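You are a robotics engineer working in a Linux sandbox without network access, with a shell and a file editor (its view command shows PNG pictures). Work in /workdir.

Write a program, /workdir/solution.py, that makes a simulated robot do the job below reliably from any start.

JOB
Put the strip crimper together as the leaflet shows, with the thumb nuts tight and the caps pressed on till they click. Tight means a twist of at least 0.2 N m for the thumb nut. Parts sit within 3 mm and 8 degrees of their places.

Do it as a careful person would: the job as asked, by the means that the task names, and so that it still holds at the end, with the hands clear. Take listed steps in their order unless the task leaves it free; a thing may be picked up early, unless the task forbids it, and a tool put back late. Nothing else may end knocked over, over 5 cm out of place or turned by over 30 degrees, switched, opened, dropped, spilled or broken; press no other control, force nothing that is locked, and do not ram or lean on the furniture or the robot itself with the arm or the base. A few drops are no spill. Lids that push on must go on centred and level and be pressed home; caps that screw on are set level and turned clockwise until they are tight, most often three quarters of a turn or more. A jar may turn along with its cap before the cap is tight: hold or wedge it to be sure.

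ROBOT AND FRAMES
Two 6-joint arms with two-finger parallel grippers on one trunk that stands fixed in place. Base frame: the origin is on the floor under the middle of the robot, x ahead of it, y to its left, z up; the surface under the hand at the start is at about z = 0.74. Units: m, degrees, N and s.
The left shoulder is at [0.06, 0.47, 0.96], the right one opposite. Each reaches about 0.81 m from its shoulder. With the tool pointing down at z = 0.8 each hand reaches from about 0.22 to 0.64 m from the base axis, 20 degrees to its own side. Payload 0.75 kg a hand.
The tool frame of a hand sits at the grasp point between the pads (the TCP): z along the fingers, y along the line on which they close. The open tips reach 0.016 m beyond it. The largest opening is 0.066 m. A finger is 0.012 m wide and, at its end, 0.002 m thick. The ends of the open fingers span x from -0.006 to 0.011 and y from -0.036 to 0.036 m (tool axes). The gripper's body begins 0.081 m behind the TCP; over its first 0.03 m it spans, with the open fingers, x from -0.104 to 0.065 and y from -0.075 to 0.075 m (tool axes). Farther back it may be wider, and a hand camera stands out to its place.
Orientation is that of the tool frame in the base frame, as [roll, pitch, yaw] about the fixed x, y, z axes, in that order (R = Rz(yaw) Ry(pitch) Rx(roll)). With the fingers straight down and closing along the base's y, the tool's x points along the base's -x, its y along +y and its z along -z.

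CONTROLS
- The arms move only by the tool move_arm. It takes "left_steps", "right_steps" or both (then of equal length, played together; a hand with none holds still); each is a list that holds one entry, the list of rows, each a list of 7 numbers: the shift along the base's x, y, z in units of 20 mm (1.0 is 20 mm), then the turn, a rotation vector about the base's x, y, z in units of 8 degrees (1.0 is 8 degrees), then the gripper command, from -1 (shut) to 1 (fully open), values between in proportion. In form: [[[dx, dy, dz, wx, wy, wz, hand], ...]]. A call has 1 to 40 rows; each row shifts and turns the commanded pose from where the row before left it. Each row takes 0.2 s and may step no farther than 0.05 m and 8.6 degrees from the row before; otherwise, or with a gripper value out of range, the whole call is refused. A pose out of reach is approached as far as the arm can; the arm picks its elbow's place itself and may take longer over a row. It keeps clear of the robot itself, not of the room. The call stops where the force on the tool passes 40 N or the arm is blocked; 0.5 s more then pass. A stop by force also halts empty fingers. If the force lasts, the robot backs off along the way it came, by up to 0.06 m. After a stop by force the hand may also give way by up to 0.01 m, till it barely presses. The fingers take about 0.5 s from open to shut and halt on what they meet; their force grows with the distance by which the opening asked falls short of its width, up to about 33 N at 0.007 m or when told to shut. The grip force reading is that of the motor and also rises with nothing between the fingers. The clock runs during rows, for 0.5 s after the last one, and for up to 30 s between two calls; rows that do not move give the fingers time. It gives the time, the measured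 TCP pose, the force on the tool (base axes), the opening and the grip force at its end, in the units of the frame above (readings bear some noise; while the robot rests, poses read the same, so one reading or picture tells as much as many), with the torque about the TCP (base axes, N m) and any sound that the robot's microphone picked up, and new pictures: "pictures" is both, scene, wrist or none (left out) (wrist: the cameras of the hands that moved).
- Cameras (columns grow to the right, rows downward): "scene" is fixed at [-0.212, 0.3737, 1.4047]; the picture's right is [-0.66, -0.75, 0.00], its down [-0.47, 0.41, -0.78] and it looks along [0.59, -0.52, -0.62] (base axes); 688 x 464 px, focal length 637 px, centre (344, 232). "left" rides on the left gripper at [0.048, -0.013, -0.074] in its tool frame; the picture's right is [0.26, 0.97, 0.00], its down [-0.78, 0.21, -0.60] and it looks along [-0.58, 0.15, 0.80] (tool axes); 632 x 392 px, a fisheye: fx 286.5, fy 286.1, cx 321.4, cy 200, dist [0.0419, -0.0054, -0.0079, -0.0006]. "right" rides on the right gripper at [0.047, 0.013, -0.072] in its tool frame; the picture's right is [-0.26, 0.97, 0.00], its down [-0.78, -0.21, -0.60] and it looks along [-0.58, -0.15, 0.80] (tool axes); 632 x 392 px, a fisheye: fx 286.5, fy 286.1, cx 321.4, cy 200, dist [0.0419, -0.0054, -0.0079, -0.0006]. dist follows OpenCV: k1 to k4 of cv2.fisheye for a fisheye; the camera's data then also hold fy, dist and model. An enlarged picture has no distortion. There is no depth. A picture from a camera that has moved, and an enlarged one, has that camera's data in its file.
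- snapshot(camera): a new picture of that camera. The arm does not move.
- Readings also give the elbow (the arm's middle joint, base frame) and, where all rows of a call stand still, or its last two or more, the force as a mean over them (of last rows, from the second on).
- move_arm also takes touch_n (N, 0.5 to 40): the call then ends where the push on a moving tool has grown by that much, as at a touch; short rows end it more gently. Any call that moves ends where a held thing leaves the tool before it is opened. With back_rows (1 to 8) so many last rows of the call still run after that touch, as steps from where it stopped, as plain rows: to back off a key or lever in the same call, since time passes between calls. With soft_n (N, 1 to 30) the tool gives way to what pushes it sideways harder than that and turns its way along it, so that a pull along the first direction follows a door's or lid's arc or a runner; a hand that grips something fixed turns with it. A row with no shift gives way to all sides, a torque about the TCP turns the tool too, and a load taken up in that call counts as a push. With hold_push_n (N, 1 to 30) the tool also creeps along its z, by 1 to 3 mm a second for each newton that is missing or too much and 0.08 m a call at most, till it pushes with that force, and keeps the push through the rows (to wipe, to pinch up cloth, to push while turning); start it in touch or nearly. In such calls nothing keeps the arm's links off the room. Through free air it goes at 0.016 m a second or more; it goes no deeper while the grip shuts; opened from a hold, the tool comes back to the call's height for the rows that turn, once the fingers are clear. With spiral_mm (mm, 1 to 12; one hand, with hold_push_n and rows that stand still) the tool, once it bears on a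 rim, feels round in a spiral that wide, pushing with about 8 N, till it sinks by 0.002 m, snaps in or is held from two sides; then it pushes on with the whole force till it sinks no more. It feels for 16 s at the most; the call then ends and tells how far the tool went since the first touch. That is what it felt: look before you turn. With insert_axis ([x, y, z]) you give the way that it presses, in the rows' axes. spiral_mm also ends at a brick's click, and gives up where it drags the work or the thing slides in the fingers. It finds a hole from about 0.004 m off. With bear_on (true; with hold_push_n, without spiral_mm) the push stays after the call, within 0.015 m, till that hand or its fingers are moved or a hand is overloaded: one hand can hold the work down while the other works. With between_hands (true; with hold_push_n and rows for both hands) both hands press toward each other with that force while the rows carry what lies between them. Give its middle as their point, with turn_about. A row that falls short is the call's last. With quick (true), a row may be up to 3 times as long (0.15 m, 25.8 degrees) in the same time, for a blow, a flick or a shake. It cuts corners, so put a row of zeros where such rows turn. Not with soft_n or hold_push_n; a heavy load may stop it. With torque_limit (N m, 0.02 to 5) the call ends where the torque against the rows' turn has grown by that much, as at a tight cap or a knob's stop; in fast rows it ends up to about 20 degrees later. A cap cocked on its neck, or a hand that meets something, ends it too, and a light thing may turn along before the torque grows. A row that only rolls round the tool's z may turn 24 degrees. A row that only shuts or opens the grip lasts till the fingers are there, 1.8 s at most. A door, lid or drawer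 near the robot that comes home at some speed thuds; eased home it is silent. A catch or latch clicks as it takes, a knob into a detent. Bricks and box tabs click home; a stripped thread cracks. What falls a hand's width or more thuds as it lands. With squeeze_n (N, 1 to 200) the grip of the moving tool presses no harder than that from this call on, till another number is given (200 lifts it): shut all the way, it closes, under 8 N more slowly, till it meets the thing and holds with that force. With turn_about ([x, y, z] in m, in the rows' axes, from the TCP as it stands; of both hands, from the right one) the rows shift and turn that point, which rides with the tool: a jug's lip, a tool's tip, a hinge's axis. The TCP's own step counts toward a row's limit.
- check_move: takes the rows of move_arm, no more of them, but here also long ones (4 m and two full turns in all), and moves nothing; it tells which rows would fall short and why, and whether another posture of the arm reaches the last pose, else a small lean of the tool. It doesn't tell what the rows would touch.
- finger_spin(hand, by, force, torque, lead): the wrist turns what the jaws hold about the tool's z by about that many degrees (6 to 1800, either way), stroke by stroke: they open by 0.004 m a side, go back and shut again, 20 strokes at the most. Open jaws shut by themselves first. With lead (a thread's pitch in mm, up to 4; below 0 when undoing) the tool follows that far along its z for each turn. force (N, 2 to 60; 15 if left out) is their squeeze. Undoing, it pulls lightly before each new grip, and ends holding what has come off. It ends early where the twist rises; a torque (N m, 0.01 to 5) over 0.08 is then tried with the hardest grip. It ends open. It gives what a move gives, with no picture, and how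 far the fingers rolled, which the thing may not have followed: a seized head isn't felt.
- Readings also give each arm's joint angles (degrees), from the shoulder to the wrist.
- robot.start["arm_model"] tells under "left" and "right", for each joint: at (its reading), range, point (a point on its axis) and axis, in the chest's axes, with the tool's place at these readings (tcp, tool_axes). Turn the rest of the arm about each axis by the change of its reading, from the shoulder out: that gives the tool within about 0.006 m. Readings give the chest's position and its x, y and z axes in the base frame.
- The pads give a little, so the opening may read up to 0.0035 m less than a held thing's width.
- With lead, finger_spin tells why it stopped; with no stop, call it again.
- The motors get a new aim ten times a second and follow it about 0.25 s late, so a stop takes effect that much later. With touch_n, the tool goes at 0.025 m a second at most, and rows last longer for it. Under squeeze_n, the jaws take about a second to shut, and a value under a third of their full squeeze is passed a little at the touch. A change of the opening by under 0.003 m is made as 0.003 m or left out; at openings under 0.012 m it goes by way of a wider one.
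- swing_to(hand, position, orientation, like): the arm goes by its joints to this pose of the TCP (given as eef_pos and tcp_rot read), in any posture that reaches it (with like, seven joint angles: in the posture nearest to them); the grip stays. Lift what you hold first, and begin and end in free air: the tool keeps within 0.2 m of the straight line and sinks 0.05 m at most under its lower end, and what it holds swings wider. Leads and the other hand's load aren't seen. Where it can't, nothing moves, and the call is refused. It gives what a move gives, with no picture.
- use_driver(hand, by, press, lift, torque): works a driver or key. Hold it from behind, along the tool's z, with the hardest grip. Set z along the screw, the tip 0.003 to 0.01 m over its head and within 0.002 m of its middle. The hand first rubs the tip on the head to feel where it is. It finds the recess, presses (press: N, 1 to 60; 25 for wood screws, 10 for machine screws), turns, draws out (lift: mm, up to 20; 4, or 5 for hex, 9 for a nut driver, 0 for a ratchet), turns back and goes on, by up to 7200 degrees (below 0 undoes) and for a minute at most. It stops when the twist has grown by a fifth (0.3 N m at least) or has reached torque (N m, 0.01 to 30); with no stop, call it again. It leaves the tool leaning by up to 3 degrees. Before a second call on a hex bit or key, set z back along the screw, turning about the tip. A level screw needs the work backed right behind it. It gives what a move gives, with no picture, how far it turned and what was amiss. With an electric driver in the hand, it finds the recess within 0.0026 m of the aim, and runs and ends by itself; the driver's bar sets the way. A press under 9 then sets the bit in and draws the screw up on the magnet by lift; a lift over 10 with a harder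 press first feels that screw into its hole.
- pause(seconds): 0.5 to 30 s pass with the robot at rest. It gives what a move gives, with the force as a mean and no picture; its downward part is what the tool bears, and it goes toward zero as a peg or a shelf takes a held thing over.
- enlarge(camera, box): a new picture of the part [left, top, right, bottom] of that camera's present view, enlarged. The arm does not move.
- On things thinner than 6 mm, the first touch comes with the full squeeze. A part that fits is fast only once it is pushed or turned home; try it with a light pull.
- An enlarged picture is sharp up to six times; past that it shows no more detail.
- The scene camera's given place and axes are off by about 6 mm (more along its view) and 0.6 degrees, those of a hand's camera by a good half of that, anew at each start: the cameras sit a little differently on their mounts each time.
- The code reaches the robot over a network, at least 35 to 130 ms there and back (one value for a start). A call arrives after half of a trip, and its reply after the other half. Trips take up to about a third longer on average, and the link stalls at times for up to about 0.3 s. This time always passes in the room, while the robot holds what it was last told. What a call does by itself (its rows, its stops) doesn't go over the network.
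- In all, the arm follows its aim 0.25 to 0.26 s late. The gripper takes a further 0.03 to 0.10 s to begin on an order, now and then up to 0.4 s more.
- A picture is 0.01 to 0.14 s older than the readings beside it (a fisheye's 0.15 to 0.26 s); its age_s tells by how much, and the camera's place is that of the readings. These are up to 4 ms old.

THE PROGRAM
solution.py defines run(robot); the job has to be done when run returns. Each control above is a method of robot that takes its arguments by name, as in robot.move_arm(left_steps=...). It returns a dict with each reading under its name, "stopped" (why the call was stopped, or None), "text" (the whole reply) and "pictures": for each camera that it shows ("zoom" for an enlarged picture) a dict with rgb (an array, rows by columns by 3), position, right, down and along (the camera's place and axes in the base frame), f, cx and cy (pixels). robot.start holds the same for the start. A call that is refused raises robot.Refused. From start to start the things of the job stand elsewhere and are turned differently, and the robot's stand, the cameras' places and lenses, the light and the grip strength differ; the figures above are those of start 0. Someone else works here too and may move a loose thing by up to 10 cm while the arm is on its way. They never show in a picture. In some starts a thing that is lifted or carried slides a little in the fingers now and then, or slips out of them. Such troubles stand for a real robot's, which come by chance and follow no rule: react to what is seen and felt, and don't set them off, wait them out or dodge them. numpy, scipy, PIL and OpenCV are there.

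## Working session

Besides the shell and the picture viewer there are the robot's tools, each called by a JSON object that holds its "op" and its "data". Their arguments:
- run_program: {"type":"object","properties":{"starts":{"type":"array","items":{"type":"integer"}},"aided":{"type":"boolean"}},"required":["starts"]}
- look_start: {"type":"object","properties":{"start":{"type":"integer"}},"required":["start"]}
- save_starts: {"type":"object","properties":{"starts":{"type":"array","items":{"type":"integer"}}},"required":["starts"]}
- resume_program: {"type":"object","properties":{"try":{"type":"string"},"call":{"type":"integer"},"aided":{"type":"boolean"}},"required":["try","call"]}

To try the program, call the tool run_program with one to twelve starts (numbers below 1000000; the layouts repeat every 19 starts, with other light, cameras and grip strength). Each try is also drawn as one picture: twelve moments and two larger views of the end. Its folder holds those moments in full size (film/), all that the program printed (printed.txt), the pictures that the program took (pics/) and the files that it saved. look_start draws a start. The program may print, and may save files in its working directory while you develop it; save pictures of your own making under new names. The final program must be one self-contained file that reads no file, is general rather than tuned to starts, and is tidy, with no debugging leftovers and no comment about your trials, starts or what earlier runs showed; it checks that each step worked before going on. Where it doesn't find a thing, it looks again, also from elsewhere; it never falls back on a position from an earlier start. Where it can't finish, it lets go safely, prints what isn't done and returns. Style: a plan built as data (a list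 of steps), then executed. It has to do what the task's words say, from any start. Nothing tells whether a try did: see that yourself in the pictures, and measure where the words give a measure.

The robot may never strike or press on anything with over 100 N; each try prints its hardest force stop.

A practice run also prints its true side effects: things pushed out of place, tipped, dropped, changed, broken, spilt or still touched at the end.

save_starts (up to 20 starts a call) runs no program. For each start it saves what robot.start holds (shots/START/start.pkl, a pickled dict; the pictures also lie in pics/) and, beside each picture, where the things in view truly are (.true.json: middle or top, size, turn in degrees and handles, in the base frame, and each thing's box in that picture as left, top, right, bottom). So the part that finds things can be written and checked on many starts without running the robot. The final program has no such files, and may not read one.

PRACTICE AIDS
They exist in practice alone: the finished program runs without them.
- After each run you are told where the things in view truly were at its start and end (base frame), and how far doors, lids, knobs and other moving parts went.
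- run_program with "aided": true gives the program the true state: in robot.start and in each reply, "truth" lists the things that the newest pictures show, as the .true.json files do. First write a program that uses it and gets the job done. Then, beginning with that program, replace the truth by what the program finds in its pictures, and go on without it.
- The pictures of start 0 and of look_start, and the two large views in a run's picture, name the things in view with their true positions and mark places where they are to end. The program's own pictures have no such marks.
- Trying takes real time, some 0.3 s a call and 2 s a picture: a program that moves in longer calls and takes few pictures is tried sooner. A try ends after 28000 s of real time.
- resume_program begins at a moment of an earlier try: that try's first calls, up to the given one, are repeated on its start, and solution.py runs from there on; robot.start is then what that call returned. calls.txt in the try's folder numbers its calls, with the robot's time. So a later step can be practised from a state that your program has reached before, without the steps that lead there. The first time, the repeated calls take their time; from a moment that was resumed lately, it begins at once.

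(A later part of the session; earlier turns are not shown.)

```bash
cd /workdir && sed -n 1,380p src/7_job.py
```

```text
# ------------------------------------------------------------------------------------------------- the plan

# A step sets a part on a post.  `gates` are the heights above the base at which its foot meets something that it
# has to slide over, `seat` is where its foot ends, and `finish` names what makes it fast.
Step = namedtuple('Step', 'kind post gates seat finish', defaults=('slide_home',))
PLAN = [
    Step(SLEEVE, STUD_A, (.053,), 0),
    Step(SLEEVE, STUD_C, (.053,), 0),
    Step(BUSH, STUD_B, (.053,), 0),
    Step(COLLAR, STUD_B, (.034,), 0),
    Step(COLLAR, SHAFT, (.073,), 0),
    Step(PLAIN, STUD_B, (.034,), .009),
    Step(DRIVING, SHAFT, (.073, .033), .009),
    Step(GUIDE, PIN_A, (.039,), 0),
    Step(GUIDE, PIN_B, (.039,), 0),
    Step(GREEN_CAP, PIN_A, (.039,), .0305, 'press'),
    Step(GREEN_CAP, PIN_B, (.039,), .0305, 'press'),
    Step(BRIDGE, STUD_B._replace(name='studs', x=0), (.056, .053, .044), .034),
    Step(NUT, STUD_B, (.053,), .041, 'screw'),
    Step(NUT, STUD_A, (.053,), .041, 'screw'),
    Step(NUT, STUD_C, (.053,), .041, 'screw'),
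    Step(KNOB, SHAFT, (.061, .056), .044),
    Step(RED_CAP, SHAFT, (.073,), .0645, 'press'),
]

# How each kind is taken: the fingertips' height above its foot, its width between them, and the headings of the
# hand in its frame, as (first, step).
Hold = namedtuple('Hold', 'height width headings', defaults=((0, 5 * DEG),))
HOLDS = {
    SLEEVE: Hold(.013, .016), BUSH: Hold(.013, .012), GUIDE: Hold(.012, .022), COLLAR: Hold(.0025, .026),
    GREEN_CAP: Hold(.0035, .016), RED_CAP: Hold(.003, .022), NUT: Hold(.006, .026),
    PLAIN: Hold(.008, .046, (0, 20 * DEG)), DRIVING: Hold(.008, .046, (0, 20 * DEG)),
    KNOB: Hold(.007, .05, (30 * DEG, 60 * DEG)), BRIDGE: Hold(.0012, .04, (0, 180 * DEG)),
}
ROOM = .011         # by so much the fingers open wider than a part
TABLE = .74
CLEAR = TABLE + .115    # what passes at this height clears everything on the table
REACH = .563        # so far from its shoulder a hand gets with ease at the table from straight above
THREAD = .046       # a nut slides down to this height by itself
STROKE = 158 * DEG  # the wrist rolls so far either way
TIGHT = .33         # the twist aimed at, in N m
TIGHT_ENOUGH = .28, .26, .24    # what will do if the fingers slip before that once, twice or more often


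def hand_points(width):
    """Points on the outside of a hand that is open round something, and on its fingers as they hold that."""
    opening = min(width + ROOM, WIDEST)
    faces = (HALF_WIDTH, INNER_FACE, width), (HALF_WIDTH, INNER_FACE, opening), (OUTER_HALF_WIDTH, OUTER_FACE, opening)
    points = [(x * (half[0] + half[1] * d), y * (apart / 2 + face[0] + face[1] * d), -d) for half, face, apart in faces
              for d in (0, .004, .008, .013, .02, .03, .045, .06) for x in (-1, 0, 1) for y in (-1, 1)]
    points += [(x, y * (opening / 2 + out), -.05) for x in (-.024, -.008, .008, .024) for y in (-1, 1)
               for out in (.008, .022, .036, .05)]
    points += product((.032, .058), (-.024, 0, .024), (-.075,))
    points += product(np.linspace(-.107, .062, 9), np.linspace(-.075, .075, 7), (-.097,))
    return np.array(points)


def grasp(kind, yaw, lean=0.):
    """The pose of a hand that holds a part, in the part's frame."""
    height = max(HOLDS[kind].height, .002 * (lean > 0) + .006 * np.sin(lean))
    return pose(downward(yaw, lean), EZ * height - radial(yaw) * TIPS[0, 3] * (kind is NUT))


def grasps(part, lean=0.):
    """The poses in the room at which a hand may hold a part."""
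    first, step = HOLDS[part.kind].headings
    level = upright(part.T[:3, 3], heading(part.T))
    return [level @ grasp(part.kind, first + yaw, lean) for yaw in np.arange(0, 2 * np.pi - 1e-3, step)]


def lean_for(reach):
    """How far a hand has to lean to get at a place so far from its shoulder."""
    return np.arcsin(min((reach - REACH) / .18 + .05, .7)) if reach > REACH else 0.


def extent(kind):
    """The radius of a ball round a part's middle that shows it with some margin."""
    return .11 if kind is BRIDGE else 1.5 * max(kind.radius, kind.height / 2) + .005


def scatter(T, axes, distance):
    """Poses that lie round another along two axes."""
    return [shift((a * axes[0] + b * axes[1]) * distance) @ T for a, b in product((-1, 0, 1), repeat=2) if a or b]


def posts_of(kind, T):
    """Upright cylinders (x, y, radius, bottom, top) that stand in for a part."""
    if kind is BRIDGE:
        return [(*apply(T, EX * x)[:2], .021, T[2, 3], T[2, 3] + kind.height) for x in np.linspace(-.076, .076, 11)]
    return [(*T[:2, 3], np.max(r), T[2, 3] + z0, T[2, 3] + z1 + kind.dome) for r, z0, z1 in kind.solids]


class Job:
    def __init__(self, robot):
        self.robot = robot
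        self.right, self.left = self.arms = Arm(robot, 'right'), Arm(robot, 'left')
        self.base = None        # its pose
        self.trays = []         # their poses
        self.loose = []         # the parts that lie about
        self.fitted = []        # the parts on the base, with their poses in its frame
        self.held = None        # the part in a hand, with its pose in that hand
        self.fast = False       # whether the present step's part has clicked or is tight
        self.blocked = []       # poses of a hand at which something was in its way
        self.missed = {}        # where a part of each kind was last missed
        self.busy = self.right  # the arm that is over the table; the other one is parked

    # ---- getting to know the arms and the table

    def park(self, arm):
        arm.rise(CLEAR)
        arm.travel(pose(downward(0), [.3, arm.shoulder[1] * .9, TABLE + .21]))

    def use(self, arm):
        if arm is not self.busy:
            self.park(self.busy)
            self.busy = arm
        return arm

    def go_over(self, arm, hand):
        """Takes a hand, and what it holds, over everything else to a pose or to where it is above that."""
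        clear = CLEAR + (max(self.held.T[2, 3], 0) if self.held else 0)
        self.use(arm).rise(clear)
        arm.travel(arm.over(hand, clear))

    def survey(self, x, y, yaw=0.):
        arm = self.right if y < -.03 else self.left
        arm.grip = WIDEST
        self.go_over(arm, arm.view(np.array([x, y, TABLE]), .35, yaw))
        return arm.look()

    def prepare(self):
        mounts = []
        for arm in self.arms:
            arm.anchor()
            arm.grip = .04
            self.park(arm)
            for lean in 0, -20 * DEG, 20 * DEG:
                arm.glide(pose(downward(0, lean), arm.hand()[:3, 3]))
                look = arm.look(arm.hand()[:3, 3], .045)
                mount = fit_mount(look)
                if mount.match > .8:
                    break
            else:
                raise Trouble(f'the {arm.side} camera does not show its fingers')
            mounts.append(mount)
            arm.mount = inv(mount.T)
            arm.gains = white_balance(look)
        self.busy = self.left
        looks = [self.survey(x, y) for x, y in zip(cycle((.37, .46)), np.arange(.37, -.74, -.1))]
        share, slab = max((blue_slab(look, TABLE) for look in looks), key=lambda slab: slab[0])
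        if share < .3:
            raise Trouble('the base is not to be seen')
        middle, sightings = slab[:3, 3], []
        for arm, distance, yaw, lean in [(self.right, .35, 0, -20), (self.right, .28, -70, -10),
                                         (self.right, .26, 0, 10), (self.right, .24, 70, 0), (self.right, .22, 20, -10),
                                         (self.left, .42, 0, 10), (self.left, .44, -25, 20)]:
            try:
                self.go_over(arm, arm.view(middle, distance, arm.bearing(middle) + yaw * DEG, lean * DEG))
            except Trouble:
                continue
            look = arm.look()
            if any(seen.arm is arm for seen, _ in sightings):
                fit = fit_edges(look.picture, inv(arm.camera()) @ self.base, base_model, arm.covers(arm.opening),
                                [DEG] * 3 + [.006] * 3, .01)
            else:
                fit = fit_base_afresh(look, TABLE)
            log('base', arm.side, round(fit.match, 2), level=2)  #D
            if fit.match > .62:
                sightings.append((look, fit))
                self.base = calibrate(self.arms, mounts, sightings, TABLE)
                middle = self.base[:3, 3]
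        if not all(any(look.arm is arm for look, _ in sightings) for arm in self.arms):
            raise Trouble('the base could not be measured')
        log('calibrated', len(sightings), self.base[:3, 3].round(4), round(heading(self.base) / DEG, 1), *[(a.offsets / DEG).round(1) for a in self.arms])  #D
        self.loose = distinct([part for look in looks for part in self.loose_in(look)])
        self.trays = find_trays(looks, TABLE)
        log('trays', *[(T[:2, 3].round(3), round(heading(T) / DEG, 1)) for T in self.trays], 'gains', *[a.gains.round(2) for a in self.arms])  #D
        log('stock', len(self.loose), *[f'{p.kind.name[:8]} {p.T[0, 3]:.2f},{p.T[1, 3]:.2f} {p.match:.2f};' for p in self.loose])  #D

    def loose_in(self, look):
        return [part for part in spot(look, TABLE) if (abs(apply(inv(self.base), part.middle)[:2]) > BASE_HALF).any()]

    def note(self, look):
        """Puts right what is known of the loose parts; gives those that the look shows."""
        self.trays = [refit_tray(look, tray) for tray in self.trays]
        seen, known = self.loose_in(look), []
        camera, covered = inv(look.arm.camera(look.q)), look.arm.covers(look.opening)
        for part in self.loose:
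            X = apply(camera @ part.T, circle(part.kind.radius, part.kind.height, 8)[:, 0])
            if (look.picture.shows(look.picture.pixel(X), 10) & ~covered(X)).all():
                part.match *= .6
            if part.match > .25 and not any(new.kind is part.kind and norm(new.middle - part.middle) < .012
                                            for new in seen):
                known.append(part)
        self.loose = distinct(seen + known)
        return [part for part in seen if part in self.loose]

    # ---- keeping clear

    def obstacles(self, but=None):
        """Upright cylinders (x, y, radius, bottom, top) for what stands on the table."""
        top = self.base[2, 3]
        found = [(*apply(self.base, [x, y, 0])[:2], .014, TABLE, top)
                 for x in np.linspace(-.088, .088, 10) for y in np.linspace(-.048, .048, 6)]
        found += [(*apply(self.base, [post.x, post.y, 0])[:2], post.radius, top, top + post.height) for post in POSTS]
        for part in self.fitted:
            found += posts_of(part.kind, self.base @ part.T)
        for part in self.loose:
            found += posts_of(part.kind, part.T) if part is not but else []
        return np.array(found)

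    def crowding(self, hand, width, obstacles):
        """How near a hand that comes down to this pose gets to things, to the leaflet behind them or to the robot."""
        X = apply(hand, hand_points(width))
        near = obstacles[norm(obstacles[:, :2] - hand[:2, 3]) < .2]
        gaps = np.maximum(norm(X[:, None, :2] - near[:, :2]) - near[:, 2], X[:, 2:] - near[:, 4] + MM).min(0)
        rims = [np.maximum(abs(beyond_rim(tray, X)) - TRAY_WALL / 2, 2 * (X[:, 2] - tray[2, 3])).min()
                for tray in self.trays]
        behind = (X[:, 0] - .4 * (X[:, 2] - TABLE)).max() - obstacles[:, 0].max() - .03
        before = .23 + .03 * abs(hand[0, 1]) - apply(hand, -EZ * .1)[0]
        tried = sum(norm((hand - other)[:3, 3]) < .015 and abs(hand[:3, 1] @ other[:3, 1]) > .96
                    for other in self.blocked)
        return (3 * (np.clip(1 - gaps / .008, 0, 3) ** 2).sum() + 12 * (np.clip(1 - np.array(rims) / .006, 0, 2) ** 2).sum()
                + max(behind, 0) / .01 + max(before, 0) / .001 + 4 * tried)

    def easiest(self, arm, hands, cost):
        """Of some poses of a hand, the one within reach that costs least."""
        best, least = None, np.inf
        for rank, hand in sorted(((cost(hand), hand) for hand in hands), key=lambda pair: pair[0]):
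            q = arm.solve(hand) if rank < least else None
            if q is not None and rank + .3 * q[5] ** 2 + .3 * abs(q[5] - arm.q[5]) < least:
                best, least = hand, rank + .3 * q[5] ** 2 + .3 * abs(q[5] - arm.q[5])
        return best

    # ---- finding a part

    def arm_for(self, part):
        right, left = (arm.reach(part.middle) for arm in self.arms)
        return self.right if right < max(left, .62) else self.left

    def choose(self, kind):
        """The loose part of a kind that is nearest to the right hand."""
        wanted = sum(step.kind is kind for step in PLAN) - sum(part.kind is kind for part in self.fitted)
        parts = sorted((part for part in self.loose if part.kind is kind and part.match > .5),
                       key=lambda part: -part.match)[:wanted]
        return min(parts, key=lambda part: self.right.reach(part.middle) + .3 * (part.match < .6), default=None)

    def search(self, kind):
        """Goes over the table again, seeing it from other sides, till a part of a kind shows."""
        for x, yaw in (.42, 0), (.32, -50), (.5, 40):
            for y in sorted(np.arange(.45, -.8, -.13), key=lambda y: abs(y - self.missed.get(kind, EX)[1])):
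                try:
                    self.note(self.survey(x, y, yaw * DEG * np.sign(y + .03)))
                except Trouble:
                    continue
                if self.choose(kind):
                    return self.choose(kind)
        raise Trouble(f'no {kind.name} is to be seen')

    def find(self, kind):
        """A part of a kind, with a fresh look at it by the hand that is to take it."""
        for _ in range(6):
            part = self.choose(kind) or self.search(kind)
            arm = self.arm_for(part)
            arm.grip = WIDEST
            for distance, lean in (.28 if kind is BRIDGE else .2, -12 * DEG), (.3, 5 * DEG):
                self.go_over(arm, arm.view(part.middle, distance, lean=lean))
                look = arm.look()
                for seen in self.note(look):
                    if seen.kind is kind and norm(seen.middle - part.middle) < .025:
                        return seen
                log('gone', kind.name, part.middle.round(3))  #D
            part.match, self.missed[kind] = min(part.match, .5), part.middle
        raise Trouble(f'no {kind.name} stays in sight')

    # ---- taking a part

    def choose_grasp(self, part, lean=0.):
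        """The best way to hold a part; next to a rim that may be a little higher or to one side."""
        arm, kind, obstacles = self.busy, part.kind, self.obstacles(but=part)
        usual = grasps(part, lean)

        def cost(hand):
            odd = norm(apply(inv(hand), part.middle) - apply(inv(usual[0]), part.middle))
            return self.crowding(hand, HOLDS[kind].width, obstacles) + odd / .0015

        hands = usual
        if kind is not BRIDGE and any(abs(beyond_rim(tray, part.middle)) < kind.radius + .012 for tray in self.trays):
            sides = (0,) if kind is NUT else (-.0025, 0, .0025)
            hands = [shift(EZ * up) @ hand @ shift(EX * x) for hand in usual for up in (0, .0035) for x in sides]
        if kind is BRIDGE:
            seat = self.base @ shift([0, SHAFT.y, .06]) @ inv(part.T)
            hands = [hand for hand in hands if arm.solve(seat @ hand) is not None] or hands
        hand = self.easiest(arm, hands, cost)
        if hand is None:
            raise Trouble(f'no way to take the {kind.name}')
        log('grasp', kind.name, arm.side, 'yaw', round(wrap(heading(hand) + np.pi) / DEG), 'lean', round(lean / DEG), 'cost', round(cost(hand), 1))  #D
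        return hand

    def take(self, part, hand):
        """Brings a hand down round a part, with a last look at it from close above, and grips it."""
        arm, kind, hold = self.busy, part.kind, HOLDS[part.kind]
        top = kind.height - hold.height
        arm.grip = min(hold.width + ROOM, WIDEST)
        self.go_over(arm, shift(EZ * (top + .016)) @ hand)
        arm.glide(shift(EZ * (top + .016)) @ hand, .02)
        fit = fit_part(arm.look(part.middle, extent(kind)), kind, part.T,
                       [.4 * DEG, .4 * DEG, 3 * DEG, .002, .002, .002], .003, scatter(part.T, (EX, EY), .003))
        log('close', round(fit.match, 2), ((fit.T - part.T)[:3, 3] / MM).round(1))  #D
        if fit.match < .55:
            raise Trouble(f'the {kind.name} is not where it was')
        before, after = (upright(T[:3, 3], heading(T) * bool(kind.period)) for T in (part.T, fit.T))
        part.T, hand = fit.T, after @ inv(before) @ hand
        self.shut_on(part, hand)

    def shut_on(self, part, hand):
        """Puts the open fingers right round a part and shuts them."""
        arm, stuck = self.busy, 0
        if arm.hand()[2, 3] > hand[2, 3] + .005:
            arm.place(shift(EZ * (part.kind.height - HOLDS[part.kind].height + .003)) @ hand, (0, 0, 0), 1.2 * MM)
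            arm.glide(hand, .006, free=False)
        for attempt in range(9):
            error = apply(inv(hand), arm.hand()[:3, 3])
            log('down', (error / MM).round(1), level=2)  #D
            if (abs(error) < np.array([1.1, 1.3, .8]) * MM * (1 + .2 * attempt)).all():
                break
            stuck = (stuck + 1) * (error[2] < -2.5 * MM)
            if stuck == 3 or attempt == 8:
                self.blocked.append(hand)
                raise Trouble(f'something is in the way of the fingers at the {part.kind.name}')
            arm.nudge(hand, (0, 0, 0), free=not stuck)
        arm.rest(4, grip=0)
        log('shut', (error / MM).round(1), 'opening', arm.opening, arm.reply[arm.side + '_grasp_force'])  #D
        self.held = Part(part.kind, inv(arm.hand()) @ part.T)
        self.held.T[1, 3] = 0
        if not self.holds():
            self.blocked.append(hand)
            self.let_go()
            raise Trouble(f'the fingers missed the {part.kind.name}')

    def pick(self, part, lean=0.):
        self.take(part, self.choose_grasp(part, lean))
        self.loose.remove(part)
        self.busy.glide(shift(EZ * .02) @ self.busy.hand(), .008)

    def holds(self):
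        return self.held is not None and abs(self.busy.opening + 1.2 * MM - HOLDS[self.held.kind].width) < 1.3 * MM

    def measure_held(self):
        """Finds how the part lies in the fingers; it may have slid or turned there."""
        arm, kind = self.busy, self.held.kind
        if not self.holds():
            raise Trouble(f'the {kind.name} has slipped out of the fingers')
        hand, spread = arm.hand(), [3 * DEG] * 3 + [.002] * 3
        T = hand @ self.held.T
        middle = apply(T, EZ * kind.height / 2)
        fit = fit_part(arm.look(middle, extent(kind)), kind, T, spread, .002, scatter(T, hand[:3, [0, 2]].T, .0025))
        if fit.match < .7:
            log('held?', round(fit.match, 2))  #D
            starts = [hand @ shift([x, 0, z]) @ turn(EY * tilt * DEG) @ self.held.T
                      for x in (-.003, 0, .003) for z in np.arange(-.003, .016, .003) for tilt in (-16, -8, 0, 8, 16)]
            again = fit_part(arm.look(middle, extent(kind) + .012), kind, T, spread, .0025, starts)
            fit = again if again.match > fit.match + .05 else fit
        log('held', round(fit.match, 2), fit.count, 'moved', (untwist(inv(T) @ fit.T) / ([DEG] * 3 + [MM] * 3)).round(1), 'at', ((inv(arm.hand()) @ fit.T)[:3, 3] / MM).round(2), 'axis', ((inv(arm.hand()) @ fit.T)[:2, 2] / DEG).round(1))  #D
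        if fit.match < .5:
            raise Trouble(f'the {kind.name} does not lie in the fingers as it should')
        self.held.T = inv(hand) @ fit.T

    def let_go(self, room=ROOM):
        self.busy.rest()
        self.busy.rest(3, grip=HOLDS[self.held.kind].width + room)
        self.held = None

    # ---- bringing a part within the right hand's reach

    def free_spot(self, part):
        """A free place among the trays that the busy hand gets at, if may be within the right hand's easy reach."""
        middles = np.array([T[:2, 3] for T in [self.base] + self.trays])
        low, high = np.maximum(middles.min(0) - [.17, .13], [.275, -1]), middles.max(0) + .1
        grid = plane(np.arange(low[0], high[0], .005), np.arange(low[1], high[1], .005), TABLE).reshape(-1, 3)
```

```bash
cd /workdir && sed -n 380,760p src/7_job.py
```

```text
        grid = plane(np.arange(low[0], high[0], .005), np.arange(low[1], high[1], .005), TABLE).reshape(-1, 3)
        room = [norm(grid[:, :2] - [x, y]) - r - .5 * (top - TABLE) for x, y, r, _, top in self.obstacles(but=part)]
        room += [norm((grid - hand[:3, 3])[:, :2]) - .01 for hand in self.blocked]
        for tray in self.trays:
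            room.append(abs(beyond_rim(tray, grid)) + .008)
            grid[beyond_rim(tray, grid) < 0, 2] += TRAY_FLOOR
        room, reach = np.min(room, 0) - part.kind.radius, self.busy.reach(grid)
        cost = np.clip((.03 - room) / .008, 0, None) ** 2 + 2 * norm(grid - part.middle) + 1e3 * (reach > .66)
        cost += np.clip((reach - max(REACH - .015, self.busy.reach(part.middle))) / .04, 0, None) ** 2
        cost += (self.right.reach(grid) > REACH - .015) * (150 * self.right.reach(grid) - 75)
        log('spot', grid[cost.argmin()].round(3), round(cost.min(), 1))  #D
        return grid[cost.argmin()]

    def set_down(self, point):
        arm, kind, obstacles = self.busy, self.held.kind, self.obstacles()
        hands = [upright(point, yaw) @ inv(self.held.T) for yaw in np.arange(0, 360, 10) * DEG]
        hand = self.easiest(arm, hands, lambda hand: self.crowding(hand, HOLDS[kind].width, obstacles))
        if hand is not None:
            self.go_over(arm, hand)
            self.measure_held()
            hand = upright(point, heading(arm.hand() @ self.held.T)) @ inv(self.held.T)
            arm.glide(shift(EZ * .012) @ hand, .02)
            arm.glide(shift(-EZ * 2 * MM) @ hand, .003, free=False)
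        T = arm.hand() @ self.held.T
        log('set down', ((T[:3, 3] - point) / MM).round(1), arm.force)  #D
        if hand is None or T[2, 3] > point[2] + .005:
            self.blocked.append(shift(point))
            raise Trouble(f'the {kind.name} could not be set down')
        self.loose.append(Part(kind, upright(T[:3, 3], heading(T))))
        self.let_go()

    def fetch(self, kind):
        """Gets a part of a kind into the right hand."""
        for _ in range(5):
            part, arm = self.find(kind), self.busy
            if arm is self.right and arm.reach(part.middle) < REACH:
                return self.pick(part)
            point = self.free_spot(part)
            self.pick(part, lean_for(max(arm.reach(part.middle), arm.reach(point))))
            self.set_down(point)
        raise Trouble(f'the {kind.name} stays out of reach')

    # ---- setting a part on the base

    def fit_base(self, look, base, spread, reach):
        """Fits the base near a pose, past the fingers and whatever else hides it."""
        camera, fingers = self.right.camera(), self.right.covers(look.opening)
        parts = [(part.kind, base @ part.T) for part in self.fitted]
        parts += [(self.held.kind, self.right.hand() @ self.held.T)] if self.held else []
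        bodies = [(x, y, r + MM, z0 - MM, z1 + .5 * MM) for kind, T in parts for x, y, r, z0, z1 in posts_of(kind, T)]

        def covered(X):
            return fingers(X) | behind_cylinders(apply(camera, X), camera[:3, 3], bodies)
        fit = fit_edges(look.picture, inv(camera) @ base, base_model, covered, spread, reach)
        log('base', round(fit.match, 2), fit.count, (untwist(inv(self.base) @ camera @ fit.T) / ([DEG] * 3 + [MM] * 3)).round(2), level=1 + (reach > .005 and fit.match < .65))  #D
        return fit._replace(T=camera @ fit.T)

    def measure_base(self):
        look = self.right.look(apply(self.right.camera(), [0, 0, .1]), 1)
        fit = self.fit_base(look, self.base, [.15 * DEG, .15 * DEG, DEG, .003, .003, .001], .004)
        if fit.match < .6:
            raise Trouble('the base is not where it was')
        self.base = fit.T

    def find_base(self):
        """Finds the base from high up, also if it has been moved."""
        arm, middle = self.right, self.base[:3, 3]
        for yaw in 0, 50, -50:
            self.go_over(arm, arm.view(middle, .36, arm.bearing(middle) + yaw * DEG))
            look, starts = arm.look(), [self.base]
            share, slab = blue_slab(look, TABLE)
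            if share > .15:
                middle = np.r_[slab[:2, 3], self.base[2, 3]]
                slab = upright(middle, heading(self.base) + wrap(heading(slab) - heading(self.base), np.pi))
                starts += [slab] + scatter(slab, slab[:3, :2].T, .012)
            spread = [.15 * DEG, .15 * DEG, 6 * DEG, .02, .02, .002]
            fit = max((self.fit_base(look, start, spread, .008) for start in starts), key=lambda fit: fit.match)
            if fit.match > .65:
                self.base = fit.T
                return
        raise Trouble('the base is not to be seen')

    def draw_near(self):
        """Draws the base toward the robot by its shaft, if the right hand cannot get at all its posts from above."""
        arm = self.right
        height = max([.03] + [part.T[2, 3] + part.kind.height + .004 for part in self.fitted
                              if part.kind in (DRIVING, KNOB)])
        for _ in range(3):
            far = max(apply(self.base, [[post.x, post.y, 0] for post in POSTS]), key=arm.reach)
            log('far', round(arm.reach(far), 3))  #D
            if arm.reach(far) < REACH + .009:
                return
            way = -radial(arm.bearing(far)) * (arm.reach(far) - REACH - .002)
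            shaft, obstacles = apply(self.base, [SHAFT.x, SHAFT.y, height]), self.obstacles()
            hands = [pose(downward(yaw, lean_for(arm.reach(shaft))), shaft) for yaw in np.arange(0, 360, 10) * DEG]
            hand = self.easiest(arm, hands, lambda hand: self.crowding(hand, 2 * SHAFT.radius, obstacles)
                                + 5 * abs(hand[:3, 0] @ unit(way)))
            if hand is None:
                break
            arm.grip = WIDEST
            self.go_over(arm, hand)
            self.measure_base()
            hand[:3, 3] = apply(self.base, [SHAFT.x, SHAFT.y, height])
            arm.grip = 2 * SHAFT.radius + ROOM
            arm.place(shift(EZ * (SHAFT.height + .004 - height)) @ hand, (0, 0, 0), 1.2 * MM)
            arm.glide(hand, .006, free=False)
            arm.rest(4, grip=0)
            if abs(arm.opening - 2 * SHAFT.radius) < .004:
                arm.haul(way)
            self.base = shift((arm.hand() - hand)[:3, 3] * [1, 1, 0]) @ self.base
            arm.rest()
            arm.rest(3, grip=2 * SHAFT.radius + ROOM)
            arm.rise(CLEAR)
            arm.grip = WIDEST
            self.find_base()
        raise Trouble('the base stays out of reach')

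    def turns_for(self, step):
        """The headings, in the base's frame, at which a part may be set on."""
        if step.kind is BRIDGE:
            return [0.]
        mate = {DRIVING: PLAIN, KNOB: DRIVING}.get(step.kind)
        if mate is None:
            return np.arange(0, 360, 10) * DEG
        phase = next(heading(part.T) for part in self.fitted if part.kind is mate)
        return phase + np.arange(0, 360, 60) * DEG if mate is DRIVING else -phase + np.arange(10, 360, 20) * DEG

    def hand_at(self, step, height, yaw):
        """The pose of the hand at which its part is on the step's post, with its foot at a height."""
        return self.base @ upright([step.post.x, step.post.y, height], yaw) @ inv(self.held.T)

    def foot(self, step):
        """Where the foot of the held part is, from the foot of its post."""
        return (inv(self.base) @ self.right.hand() @ self.held.T)[:3, 3] - [step.post.x, step.post.y, 0]

    def bring_over(self, step):
        """Takes the held part to just above its post; gives its heading in the base's frame."""
        arm, obstacles = self.right, self.obstacles()

        def cost(hand):
            camera = apply(inv(self.base) @ hand, arm.mount[:3, 3])
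            return self.crowding(hand, HOLDS[step.kind].width, obstacles) + norm(camera[:2] / BASE_HALF) ** 2

        hand = self.easiest(arm, [self.hand_at(step, step.seat, yaw) for yaw in self.turns_for(step)], cost)
        if hand is None:
            raise Trouble(f'the {step.post.name} is out of reach')
        yaw = heading(inv(self.base) @ hand @ self.held.T)
        self.go_over(arm, hand)
        self.measure_held()
        self.measure_base()
        arm.glide(self.hand_at(step, (SHAFT if step.kind is BRIDGE else step.post).height + .005, yaw))
        return yaw

    def pass_gate(self, step, gate, yaw):
        """Gets the held part's foot over the end of a post: aims, dips, and tries again if it stands on top.

        Later tries turn it a little, in case teeth or flats are in the way.  Gives the heading that worked.
        """
        arm = self.right
        for yaw in yaw + np.radians([0, 0, 0, 4, -4, 9, -9, 18, -18, 30]) * (step.kind is not BRIDGE):
            self.measure_held()
            self.measure_base()
            focus = self.held.T[:3, 3]
            arm.place(self.hand_at(step, gate + 1.5 * MM, yaw), focus, .5 * MM)
            before = self.foot(step)  #D
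            arm.nudge(self.hand_at(step, gate - 2.5 * MM, yaw), focus, rows=2, free=False)
            dipped = self.foot(step)  #D
            for force in 2.5, 5:
                if self.foot(step)[2] > gate - 3 * MM and norm(self.foot(step)[:2]) < 1.8 * MM:
                    arm.push(self.hand_at(step, min(self.foot(step)[2], gate), yaw), force, 2)
            log('gate', gate, 'from', ((before - EZ * gate) / MM).round(1), 'dip', ((dipped - EZ * gate) / MM).round(1), 'to', ((self.foot(step) - EZ * gate) / MM).round(1), arm.force)  #D
            if self.foot(step)[2] < gate - 2.8 * MM:
                return yaw
            arm.glide(self.hand_at(step, gate + .004, yaw))
        raise Trouble(f'the {step.kind.name} does not go on the {step.post.name}')

    def slide_home(self, step, yaw):
        self.right.glide(self.hand_at(step, step.seat - MM, yaw), .005, free=False)
        for force in 3, 6:
            if self.foot(step)[2] > step.seat + 1.5 * MM:
                self.right.push(self.hand_at(step, self.foot(step)[2], yaw), force)
        log('seat', ((self.foot(step) - EZ * step.seat) / MM).round(2), self.right.force)  #D
        if self.foot(step)[2] > step.seat + .0025:
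            self.measure_held()
            if self.foot(step)[2] > step.seat + .0025:
                raise Trouble(f'the {step.kind.name} sticks on the {step.post.name}')
        self.let_go()

    def press(self, step, yaw):
        """Presses a cap on, harder and harder, till it clicks."""
        arm = self.right
        for force in 5, 8, 11, 14, 18, 22, 26:
            arm.push(self.hand_at(step, max(self.foot(step)[2], step.seat), yaw), force)
            log('press', force, (self.foot(step) / MM).round(2), arm.force, arm.heard)  #D
            if self.is_fast(step):
                return self.let_go()
        raise Trouble(f'the {step.kind.name} does not click')

    def screw(self, step, yaw):
        """Sets a nut on its thread and runs it down stroke by stroke, then tightens it."""
        arm, stiff, twists = self.right, False, []
        if self.foot(step)[2] > THREAD - MM:
            arm.glide(self.hand_at(step, THREAD, yaw), .005, free=False)
            arm.push(self.hand_at(step, self.foot(step)[2], yaw), 3)
            self.measure_held()
        for _ in range(16):
            nut = arm.hand() @ self.held.T
            if stiff:
                twists.append(self.tighten())
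                self.fast = max(twists) > TIGHT_ENOUGH[min(len(twists), 3) - 1]
                stiff = twists[-1] > .12
            else:
                stiff = self.stroke(slowly=self.foot(step)[2] < step.seat + .003)
            log('stroke', stiff, (self.foot(step) / MM).round(1), arm.force, np.round(twists, 2), arm.heard)  #D
            strayed = stiff or norm((arm.hand() @ self.held.T - nut)[:2, 3]) > 2.5 * MM
            self.let_go(ROOM if strayed or self.fast else .008)
            if self.fast:
                return
            if strayed:     # fingers that slip on the nut creep off its middle, and would catch on it going back
                arm.glide(shift(EZ * .012) @ self.round_nut(nut))
            arm.roll(-STROKE)
            self.grip_nut(upright(nut[:3, 3], heading(nut)))
        raise Trouble(f'the {step.kind.name} does not get tight')

    def stroke(self, slowly):
        """Turns the nut clockwise as far as the wrist goes; tells whether it has begun to bear."""
        try:
            self.right.roll(STROKE, (7 if slowly else 23) * DEG, torque_limit=.15)
        except Trouble:
            if 'torque' not in (self.right.reply['stopped'] or ''):
                raise
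            self.right.anchor()
            return True
        return self.right.twist > .2

    def round_nut(self, T):
        """The pose at which the right hand, turned as it is, has a nut on the axis of its wrist."""
        return shift(T[:3, 3]) @ grasp(NUT, heading(self.right.hand()) + np.pi)

    def grip_nut(self, T):
        fit = fit_part(self.right.look(apply(T, EZ * NUT.height / 2), extent(NUT)), NUT, T,
                       [2 * DEG, 2 * DEG, 5 * DEG, .002, .002, .002], .002, scatter(T, (EX, EY), .002), NUT.period / 2)
        if fit.match < .6:
            raise Trouble(f'the {NUT.name} is not where it was')
        self.shut_on(Part(NUT, fit.T), self.round_nut(fit.T))

    def tighten(self):
        """Turns the nut degree by degree till it is tight or the fingers have slipped; gives the twist that it took."""
        arm, start, twists = self.right, self.right.q[5], [0, 0]
        for k in range(15):
            arm.roll(start + (2 + 1.2 * k) * DEG)
            twists.append(arm.twist)
            if np.mean(twists[-3:]) > TIGHT:
                break
        log('twists', twists[2:])  #D
        return np.convolve(twists, [1 / 3] * 3).max()

    # ---- checking a step, and going on after trouble

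    def is_fast(self, step):
        clicked = 'snap' in self.right.heard or 'click' in self.right.heard
        return {'slide_home': True, 'press': clicked, 'screw': self.fast}[step.finish]

    def on_post(self, step, yaw):
        """The step's part as it is seen on its post, at whatever height, or None."""
        kind = step.kind
        T = self.base @ upright([step.post.x, step.post.y, step.seat], yaw)
        for lifts in [0], np.arange(.002, step.gates[0] - step.seat + .004, .004):
            look = self.right.look(apply(T, EZ * (kind.height + lifts[-1]) / 2), extent(kind) + lifts[-1] / 2)
            first, *others = (shift(EZ * lift) @ T for lift in lifts)
            fit = fit_part(look, kind, first, [DEG, DEG, 5 * DEG, .001, .001, .002], .002, others,
                           kind.period / 2 * (kind is not BRIDGE))
            log('check', round(fit.match, 2), (untwist(inv(T) @ fit.T) / ([DEG] * 3 + [MM] * 3)).round(1))  #D
            if fit.match > .6 and norm((fit.T - T)[:2, 3]) < .004:
                return Part(kind, fit.T)
        return None

    def accept(self, step, part):
        """Takes note of a part if it is fast and in its place."""
        T = inv(self.base) @ part.T
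        if self.is_fast(step) and T[2, 3] < step.seat + .0025 and T[2, 2] > np.cos(5 * DEG):
            self.fitted.append(Part(step.kind, T))
            return True
        return False

    def finish(self, step, yaw):
        getattr(self, step.finish)(step, yaw)
        self.right.rise(self.base[2, 3] + SHAFT.height + .012)
        self.right.rest(2, grip=WIDEST)
        part = self.on_post(step, yaw)
        if not (part and self.accept(step, part)):
            raise Trouble(f'the {step.kind.name} is not in its place')

    def attempt(self, step):
        if self.held is None:
            self.draw_near()
            self.fetch(step.kind)
        yaw = self.bring_over(step)
        checkpoint(self, 'hover')  #D
        for gate in step.gates:
            yaw = self.pass_gate(step, gate, yaw)
        self.finish(step, yaw)

    def free_hand(self, step):
        """Gets the hand clear and empty after some trouble; what is on its post stays there."""
        arm = self.busy
        arm.anchor()
        if self.held and not self.holds():
            self.loose.append(Part(self.held.kind, upright([*arm.hand()[:2, 3], TABLE + SURFACES]), .55))
            self.held = None
        if self.held and arm is self.right:
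            foot = self.foot(step)
            if norm(foot[:2]) < .005 and foot[2] < step.gates[0] - .003:
                self.let_go()
        arm.rise(CLEAR)
        arm.anchor()
        arm.grip = 0 if self.held else WIDEST
        if arm is self.right:
            self.find_base()
        if self.held:
            self.set_down(self.free_spot(Part(self.held.kind, arm.hand() @ self.held.T)))

    def go_on(self, step):
        """Goes on with a step that went wrong, from wherever its part has got to."""
        arm, point = self.right, apply(self.base, [step.post.x, step.post.y, step.seat])
        if self.busy is arm:
            arm.grip = WIDEST
            self.go_over(arm, arm.view(point, .2, lean=-12 * DEG))
            self.measure_base()
            part = self.on_post(step, 0)
            if part and self.accept(step, part):
                return None
            if part:
                self.take(part, self.choose_grasp(part))
                if step.finish != 'slide_home' and self.foot(step)[2] < step.gates[0] - .003:
                    return self.finish(step, heading(inv(self.base) @ part.T))
        return self.attempt(step)

    def carry_out(self, step):
        self.fast, self.right.heard, failed = False, '', None
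        for _ in range(8):
            try:
                if failed is None:
                    return self.attempt(step)
                self.free_hand(step)
                return self.go_on(step)
            except (Trouble, self.robot.Refused) as trouble:
                log('TROUBLE', trouble)  #D
                failed = trouble
        raise Trouble(failed)

    def leave(self, step):
        """Sets down what is still held and takes the hands clear."""
        for _ in range(4):
            try:
                if self.held:
                    self.free_hand(step)
            except (Trouble, self.robot.Refused) as trouble:
                print(f'While setting a part down: {trouble}.')
        try:
            self.busy.anchor()
            self.park(self.busy)
        except (Trouble, self.robot.Refused) as trouble:
            print(f'The hand could not be taken clear: {trouble}.')


def run(robot):
    job, steps = Job(robot), list(PLAN)
    try:
        job.prepare()
        while steps:
            checkpoint(job, len(PLAN) - len(steps))  #D
            job.carry_out(steps[0])
            steps.pop(0)
        print('The strip crimper is assembled.')
    except (Trouble, robot.Refused) as trouble:
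        print(f'Stopped: {trouble}. Not done: {", ".join(step.kind.name for step in steps)}.')
    job.leave(steps[0] if steps else None)
```

```bash
cd /workdir && cat dev.py build.py; cat lg.sh tmp/c.py tmp/g.py pics.py
```

```text
"""dev harness: records calls, replays them offline"""
import pickle,glob,json,time,os,sys,numpy as np,cv2
np.set_printoptions(precision=4,suppress=True,linewidth=170)
def strip(r):
    d={k:v for k,v in r.items() if k!='pictures'}
    d['pictures']={c:{k:v for k,v in p.items() if k!='rgb'} for c,p in (r.get('pictures') or {}).items()};return d
class Rec:
    def __init__(s,robot):
        s._r=robot;s.start=robot.start;s.Refused=robot.Refused;s.log=[('start',{},strip(robot.start))];s.tag=None
    def __getattr__(s,n):
        if n[0]=='_': raise AttributeError(n)
        f=getattr(s._r,n)
        def g(**kw):
            t=time.time();r=f(**kw);d=strip(r);d['wall']=time.time()-t;d['tag']=s.tag;s.log.append((n,kw,d));return r
        return g
    def save(s): pickle.dump(s.log,open('log.pkl','wb'))
class Replay:
    class Refused(Exception): pass
    def __init__(s,d):
        s.d=d;s.log=pickle.load(open(d+'/log.pkl','rb'));s.i=0;s.tag=None;s.files={}
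        fs={c:sorted(glob.glob(f'{d}/pics/*_{c}.png'),key=lambda f:int(os.path.basename(f).split('_')[0])) for c in('zoom','left','right','scene')}
        for i,(n,kw,r) in list(enumerate(s.log))[::-1]:
            for c in r['pictures']:
                if fs[c]: s.files[i,c]=fs[c].pop()
        s.start=s.get(0)
    def get(s,i):
        r=dict(s.log[i][2]);r['pictures']={c:dict(p,rgb=cv2.imread(s.files[i,c])[...,::-1].copy()) for c,p in r['pictures'].items() if (i,c) in s.files};return r
    def __getattr__(s,n):
        if n[0]=='_': raise AttributeError(n)
        def g(**kw):
            s.i+=1;assert s.log[s.i][0]==n,(s.i,n,s.log[s.i][0]);return s.get(s.i)
        return g
def source(): return ''.join(open(f).read() for f in sorted(glob.glob('/workdir/src/*.py')))
def truth(d):
    t=json.load(open(d));return t['things'] if isinstance(t,dict) else t
ROBOT=None;G=None;ECHO=1;BASE_CALLS=0
def calls(): return BASE_CALLS+len(ROBOT.log)-1
def log(*a,level=1):
    if ROBOT is None or isinstance(ROBOT,Replay):
        if level<=ECHO:print(ROBOT.i if ROBOT else '',*a)
        return
    with open('log.txt','a') as f: print(calls(),f"{max(l[2].get('clock',0) for l in ROBOT.log[-6:]):.0f}s",'  '*(level-1),*a,file=f)
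def checkpoint(job,name):
    if ROBOT is None or isinstance(ROBOT,Replay): log('=== step',name);return
    ids={id(v):k for k,v in G.items() if isinstance(v,(type,G['Kind']))}
    class P(pickle.Pickler):
        def persistent_id(s,o): return 'robot' if o is ROBOT else ids.get(id(o))
    with open(f'ck_{calls()}.pkl','wb') as f: P(f).dump(job)
    log('=== step',name,G['PLAN'][name].kind.name if isinstance(name,int) else '');save_all()
def restore(fn):
    class U(pickle.Unpickler):
        def persistent_load(s,k): return ROBOT if k=='robot' else G[k]
    job=U(open(fn,'rb')).load()
    for a in job.arms: a.__dict__.setdefault('gains',np.ones(3))
    return job
FITS=[]
def hook():
    """records every edge fit for show.py"""
    P=G['Picture'];init=P.__init__
    def new_init(s,d,*a): init(s,d,*a);s.call=len(ROBOT.log)-1
    P.__init__=new_init
    fe=G['fit_edges'];fp=G['fit_part'];ctx={}
    def fit_edges(picture,T,model,covered,*a,**k):
        fit=fe(picture,T,model,covered,*a,**k)
        f=sys._getframe(1);names=[]
        while f and len(names)<4: names.append(f.f_code.co_name);f=f.f_back
        def px(T):
            e=G['in_sight'](picture,T,model,covered);return picture.pixel(G['apply'](T,e[:,0])).astype(np.float16)
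        FITS.append(dict(call=picture.call,by=[n for n in names if n!='fit_part'][0],T0=T,T=fit.T,match=fit.match,u=px(fit.T),**ctx));return fit
    def fit_part(look,kind,T,*a,**k):
        ctx.update(kind=kind.name,side=look.arm.side,q=look.q,opening=look.opening,offsets=look.arm.offsets,mount=look.arm.mount,world=T)
        try: return fp(look,kind,T,*a,**k)
        finally: ctx.clear()
    G['fit_edges']=fit_edges;G['fit_part']=fit_part
def save_all():
    ROBOT.save();pickle.dump((BASE_CALLS,FITS),open('fits.pkl','wb'))
def load(run):
    """offline: the replay, the base call, the fits"""
    global ROBOT,G,ECHO
    if G is None: G={};exec(source(),G)
    ROBOT=Replay('/workdir/runs/'+run);base,fits=pickle.load(open(f'/workdir/runs/{run}/fits.pkl','rb'));return ROBOT,base,fits
class Zero:
    start=None
def look_of(R,f):
    if Zero.start is None: Zero.start=pickle.load(open('/workdir/shots/0/start.pkl','rb'))
    class S: start=dict(Zero.start,**{k:v for k,v in R.start.items() if k in('arm_model','chest position')})
    arm=G['Arm'](S,f['side']);arm.q,arm.offsets,arm.mount,arm.opening=f['q'],f['offsets'],f['mount'],f['opening']
    return G['Look'](arm,f['q'],f['opening'],G['Picture'](R.get(f['call'])['pictures']['zoom']))
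def overlay(rgb,u,text=''):
    im=np.ascontiguousarray(rgb[...,::-1])
    for p in np.float32(u): cv2.circle(im,(int(p[0]*8+.5),int(p[1]*8+.5)),10,(255,0,255),-1,cv2.LINE_AA,3)
    cv2.putText(im,text,(4,20),0,.7,(0,255,255),2);return im
def sheet(ims,cols=4,w=420,fn='/workdir/tmp/m.png'):
    ims=[cv2.resize(i,(w,w),interpolation=cv2.INTER_AREA) for i in ims];cols=min(cols,len(ims));ims+=[ims[0]*0]*(-len(ims)%cols)
    cv2.imwrite(fn,np.vstack([np.hstack(ims[i:i+cols]) for i in range(0,len(ims),cols)]))
def first_job(run):
    R,base,fits=load(run);ck=sorted(glob.glob(f'/workdir/runs/{run}/ck_*.pkl'),key=lambda f:int(f.split('_')[-1][:-4]))
    return R,restore(ck[0]),int(ck[0].split('_')[-1][:-4]),fits
def job_at(run,call):
    R,base,fits=load(run);ck=sorted(glob.glob(f'/workdir/runs/{run}/ck_*.pkl'),key=lambda f:int(f.split('_')[-1][:-4]))
    return R,restore([c for c in ck if int(c.split('_')[-1][:-4])<=call][-1]),fits
def look_at(R,job,c):
    """the look of call c, with the job's arms"""
    side=R.log[c][1]['camera'];arm=getattr(job,side)
    r=next(R.log[i][2] for i in range(c-1,-1,-1) if R.log[i][2].get(side+'_eef_pos'));arm.read(r)
    return G['Look'](arm,arm.q,arm.opening,G['Picture'](R.get(c)['pictures']['zoom'],arm.gains))
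def survey_looks(R,job,end):
    cs=[c for c in range(end+1) if R.log[c][0]=='enlarge'];cs=[c for c in cs if R.log[c][1]['box'][2]-R.log[c][1]['box'][0]==260]
    return [look_at(R,job,c) for c in cs]
RUNS=['017_start0','017_start1','019_start192','017_start3','019_start194','017_start5','019_start196','017_start7','017_start8','019_start199','019_start200','019_start201','019_start202','019_start203','019_start204','017_start15','017_start16','019_start207','019_start208']
"""python3 build.py [exp_file] -> solution.py with the recording harness; python3 build.py final -> the bare program"""
import sys,dev
s=dev.source()
if sys.argv[1:]==['final']:
    s=''.join(l for l in s.splitlines(True) if not l.rstrip().endswith('#D'))
else:
    args=sys.argv[1:]
    if args[:1]==['resume']:
        s+=f'\nRESUME={"/workdir/runs/"+args[1]+"/ck_"+args[2]+".pkl"!r};dev.BASE_CALLS={args[2]}\n'+open('exp_resume.py').read();args=args[3:]
    for f in args: s+='\n'+(f if '=' in f else open(f).read())+'\n'
    s="import sys as _s;_s.path.insert(0,'/workdir');import dev\n"+s+'''
_run=run
def run(robot):
    robot=dev.ROBOT=dev.Rec(robot);dev.G=globals();dev.hook()
    try: _run(robot)
    except Exception as e:
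        import traceback;dev.log(traceback.format_exc());print('CRASH',repr(e)[:100])
    finally: dev.save_all()
'''
open('/workdir/solution.py','w').write(s)
#!/bin/bash
grep -v -E "^[0-9]+ [0-9]+s    " /workdir/runs/$1/log.txt | awk -v a=${2:-0} -v b=${3:-99999} '!($1 ~ /^[0-9]+$/) || ($1>=a && $1<=b)' | sed -E 's/ +/ /g; s/\[ /[/g; s/ \]/]/g' | cut -c1-${W:-150}
import sys;sys.path.insert(0,'/workdir')
import dev,numpy as np,re
run=sys.argv[1];a,b=map(int,sys.argv[2:4]);side=sys.argv[4] if len(sys.argv)>4 else 'right'
R,job,fits=dev.job_at(run,a);G=dev.G;arm=getattr(job,side)
print('lag',(arm.lag/G['DEG']).T.round(2).tolist())
for c in range(a,b+1):
    n,kw,r=R.log[c]
    if n=='enlarge': continue
    arm.read(r)
    extra=np.sum(np.array(kw[side+'_steps'][0]),0)[:6]*[20,20,20,8,8,8] if side+'_steps' in kw else kw
    print(c,n,(arm.hand()[:3,3]*1000).round(1),(arm.q/G['DEG']).round(1),arm.force,arm.twist,extra.round(1) if hasattr(extra,'round') else {k:np.round(v,4) for k,v in extra.items() if k in('position','orientation')},r['stopped'] or '')
import sys;sys.path.insert(0,'/workdir')
import dev,numpy as np
ims=[]
for a in sys.argv[1:]:
    run,calls=a.split(':');R,base,fits=dev.load(run);G=dev.G
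    for c in map(int,calls.split(',')):
        fs=[f for f in fits if f['call']==c]
        print(run,c,len(fs))
        for f in fs:
            look=dev.look_of(R,f);T=look.arm.camera(look.q)@f['T']
            print('   ',f['by'],f.get('kind'),round(f['match'],2),len(f['u']),T[:3,3],f['world'][:3,3])
            ims.append(dev.overlay(look.picture.rgb,f['u'],f"{f.get('kind')} {f['match']:.2f}"))
dev.sheet(ims[:12],4,400)
"""pics.py RUN:call,call ... -> the nearest zoom pictures, in tmp/m.png"""
import dev,sys
ims=[];w=400
for a in sys.argv[1:]:
    if a[:2]=='w=': w=int(a[2:]);continue
    run,calls=a.split(':');R,base,fits=dev.load(run)
    for c in calls.split(','):
        c=min((k for k,_ in R.files if _=='zoom'),key=lambda k:abs(k+base-int(c)+.1))
        fs=[f for f in fits if f['call']==c and f['by']!='spot']
        ims.append(dev.overlay(R.get(c)['pictures']['zoom']['rgb'],max(fs,key=lambda f:f['match'])['u'] if fs else [],f'{run} {c+base}'))
dev.sheet(ims,1600//w,w)
```

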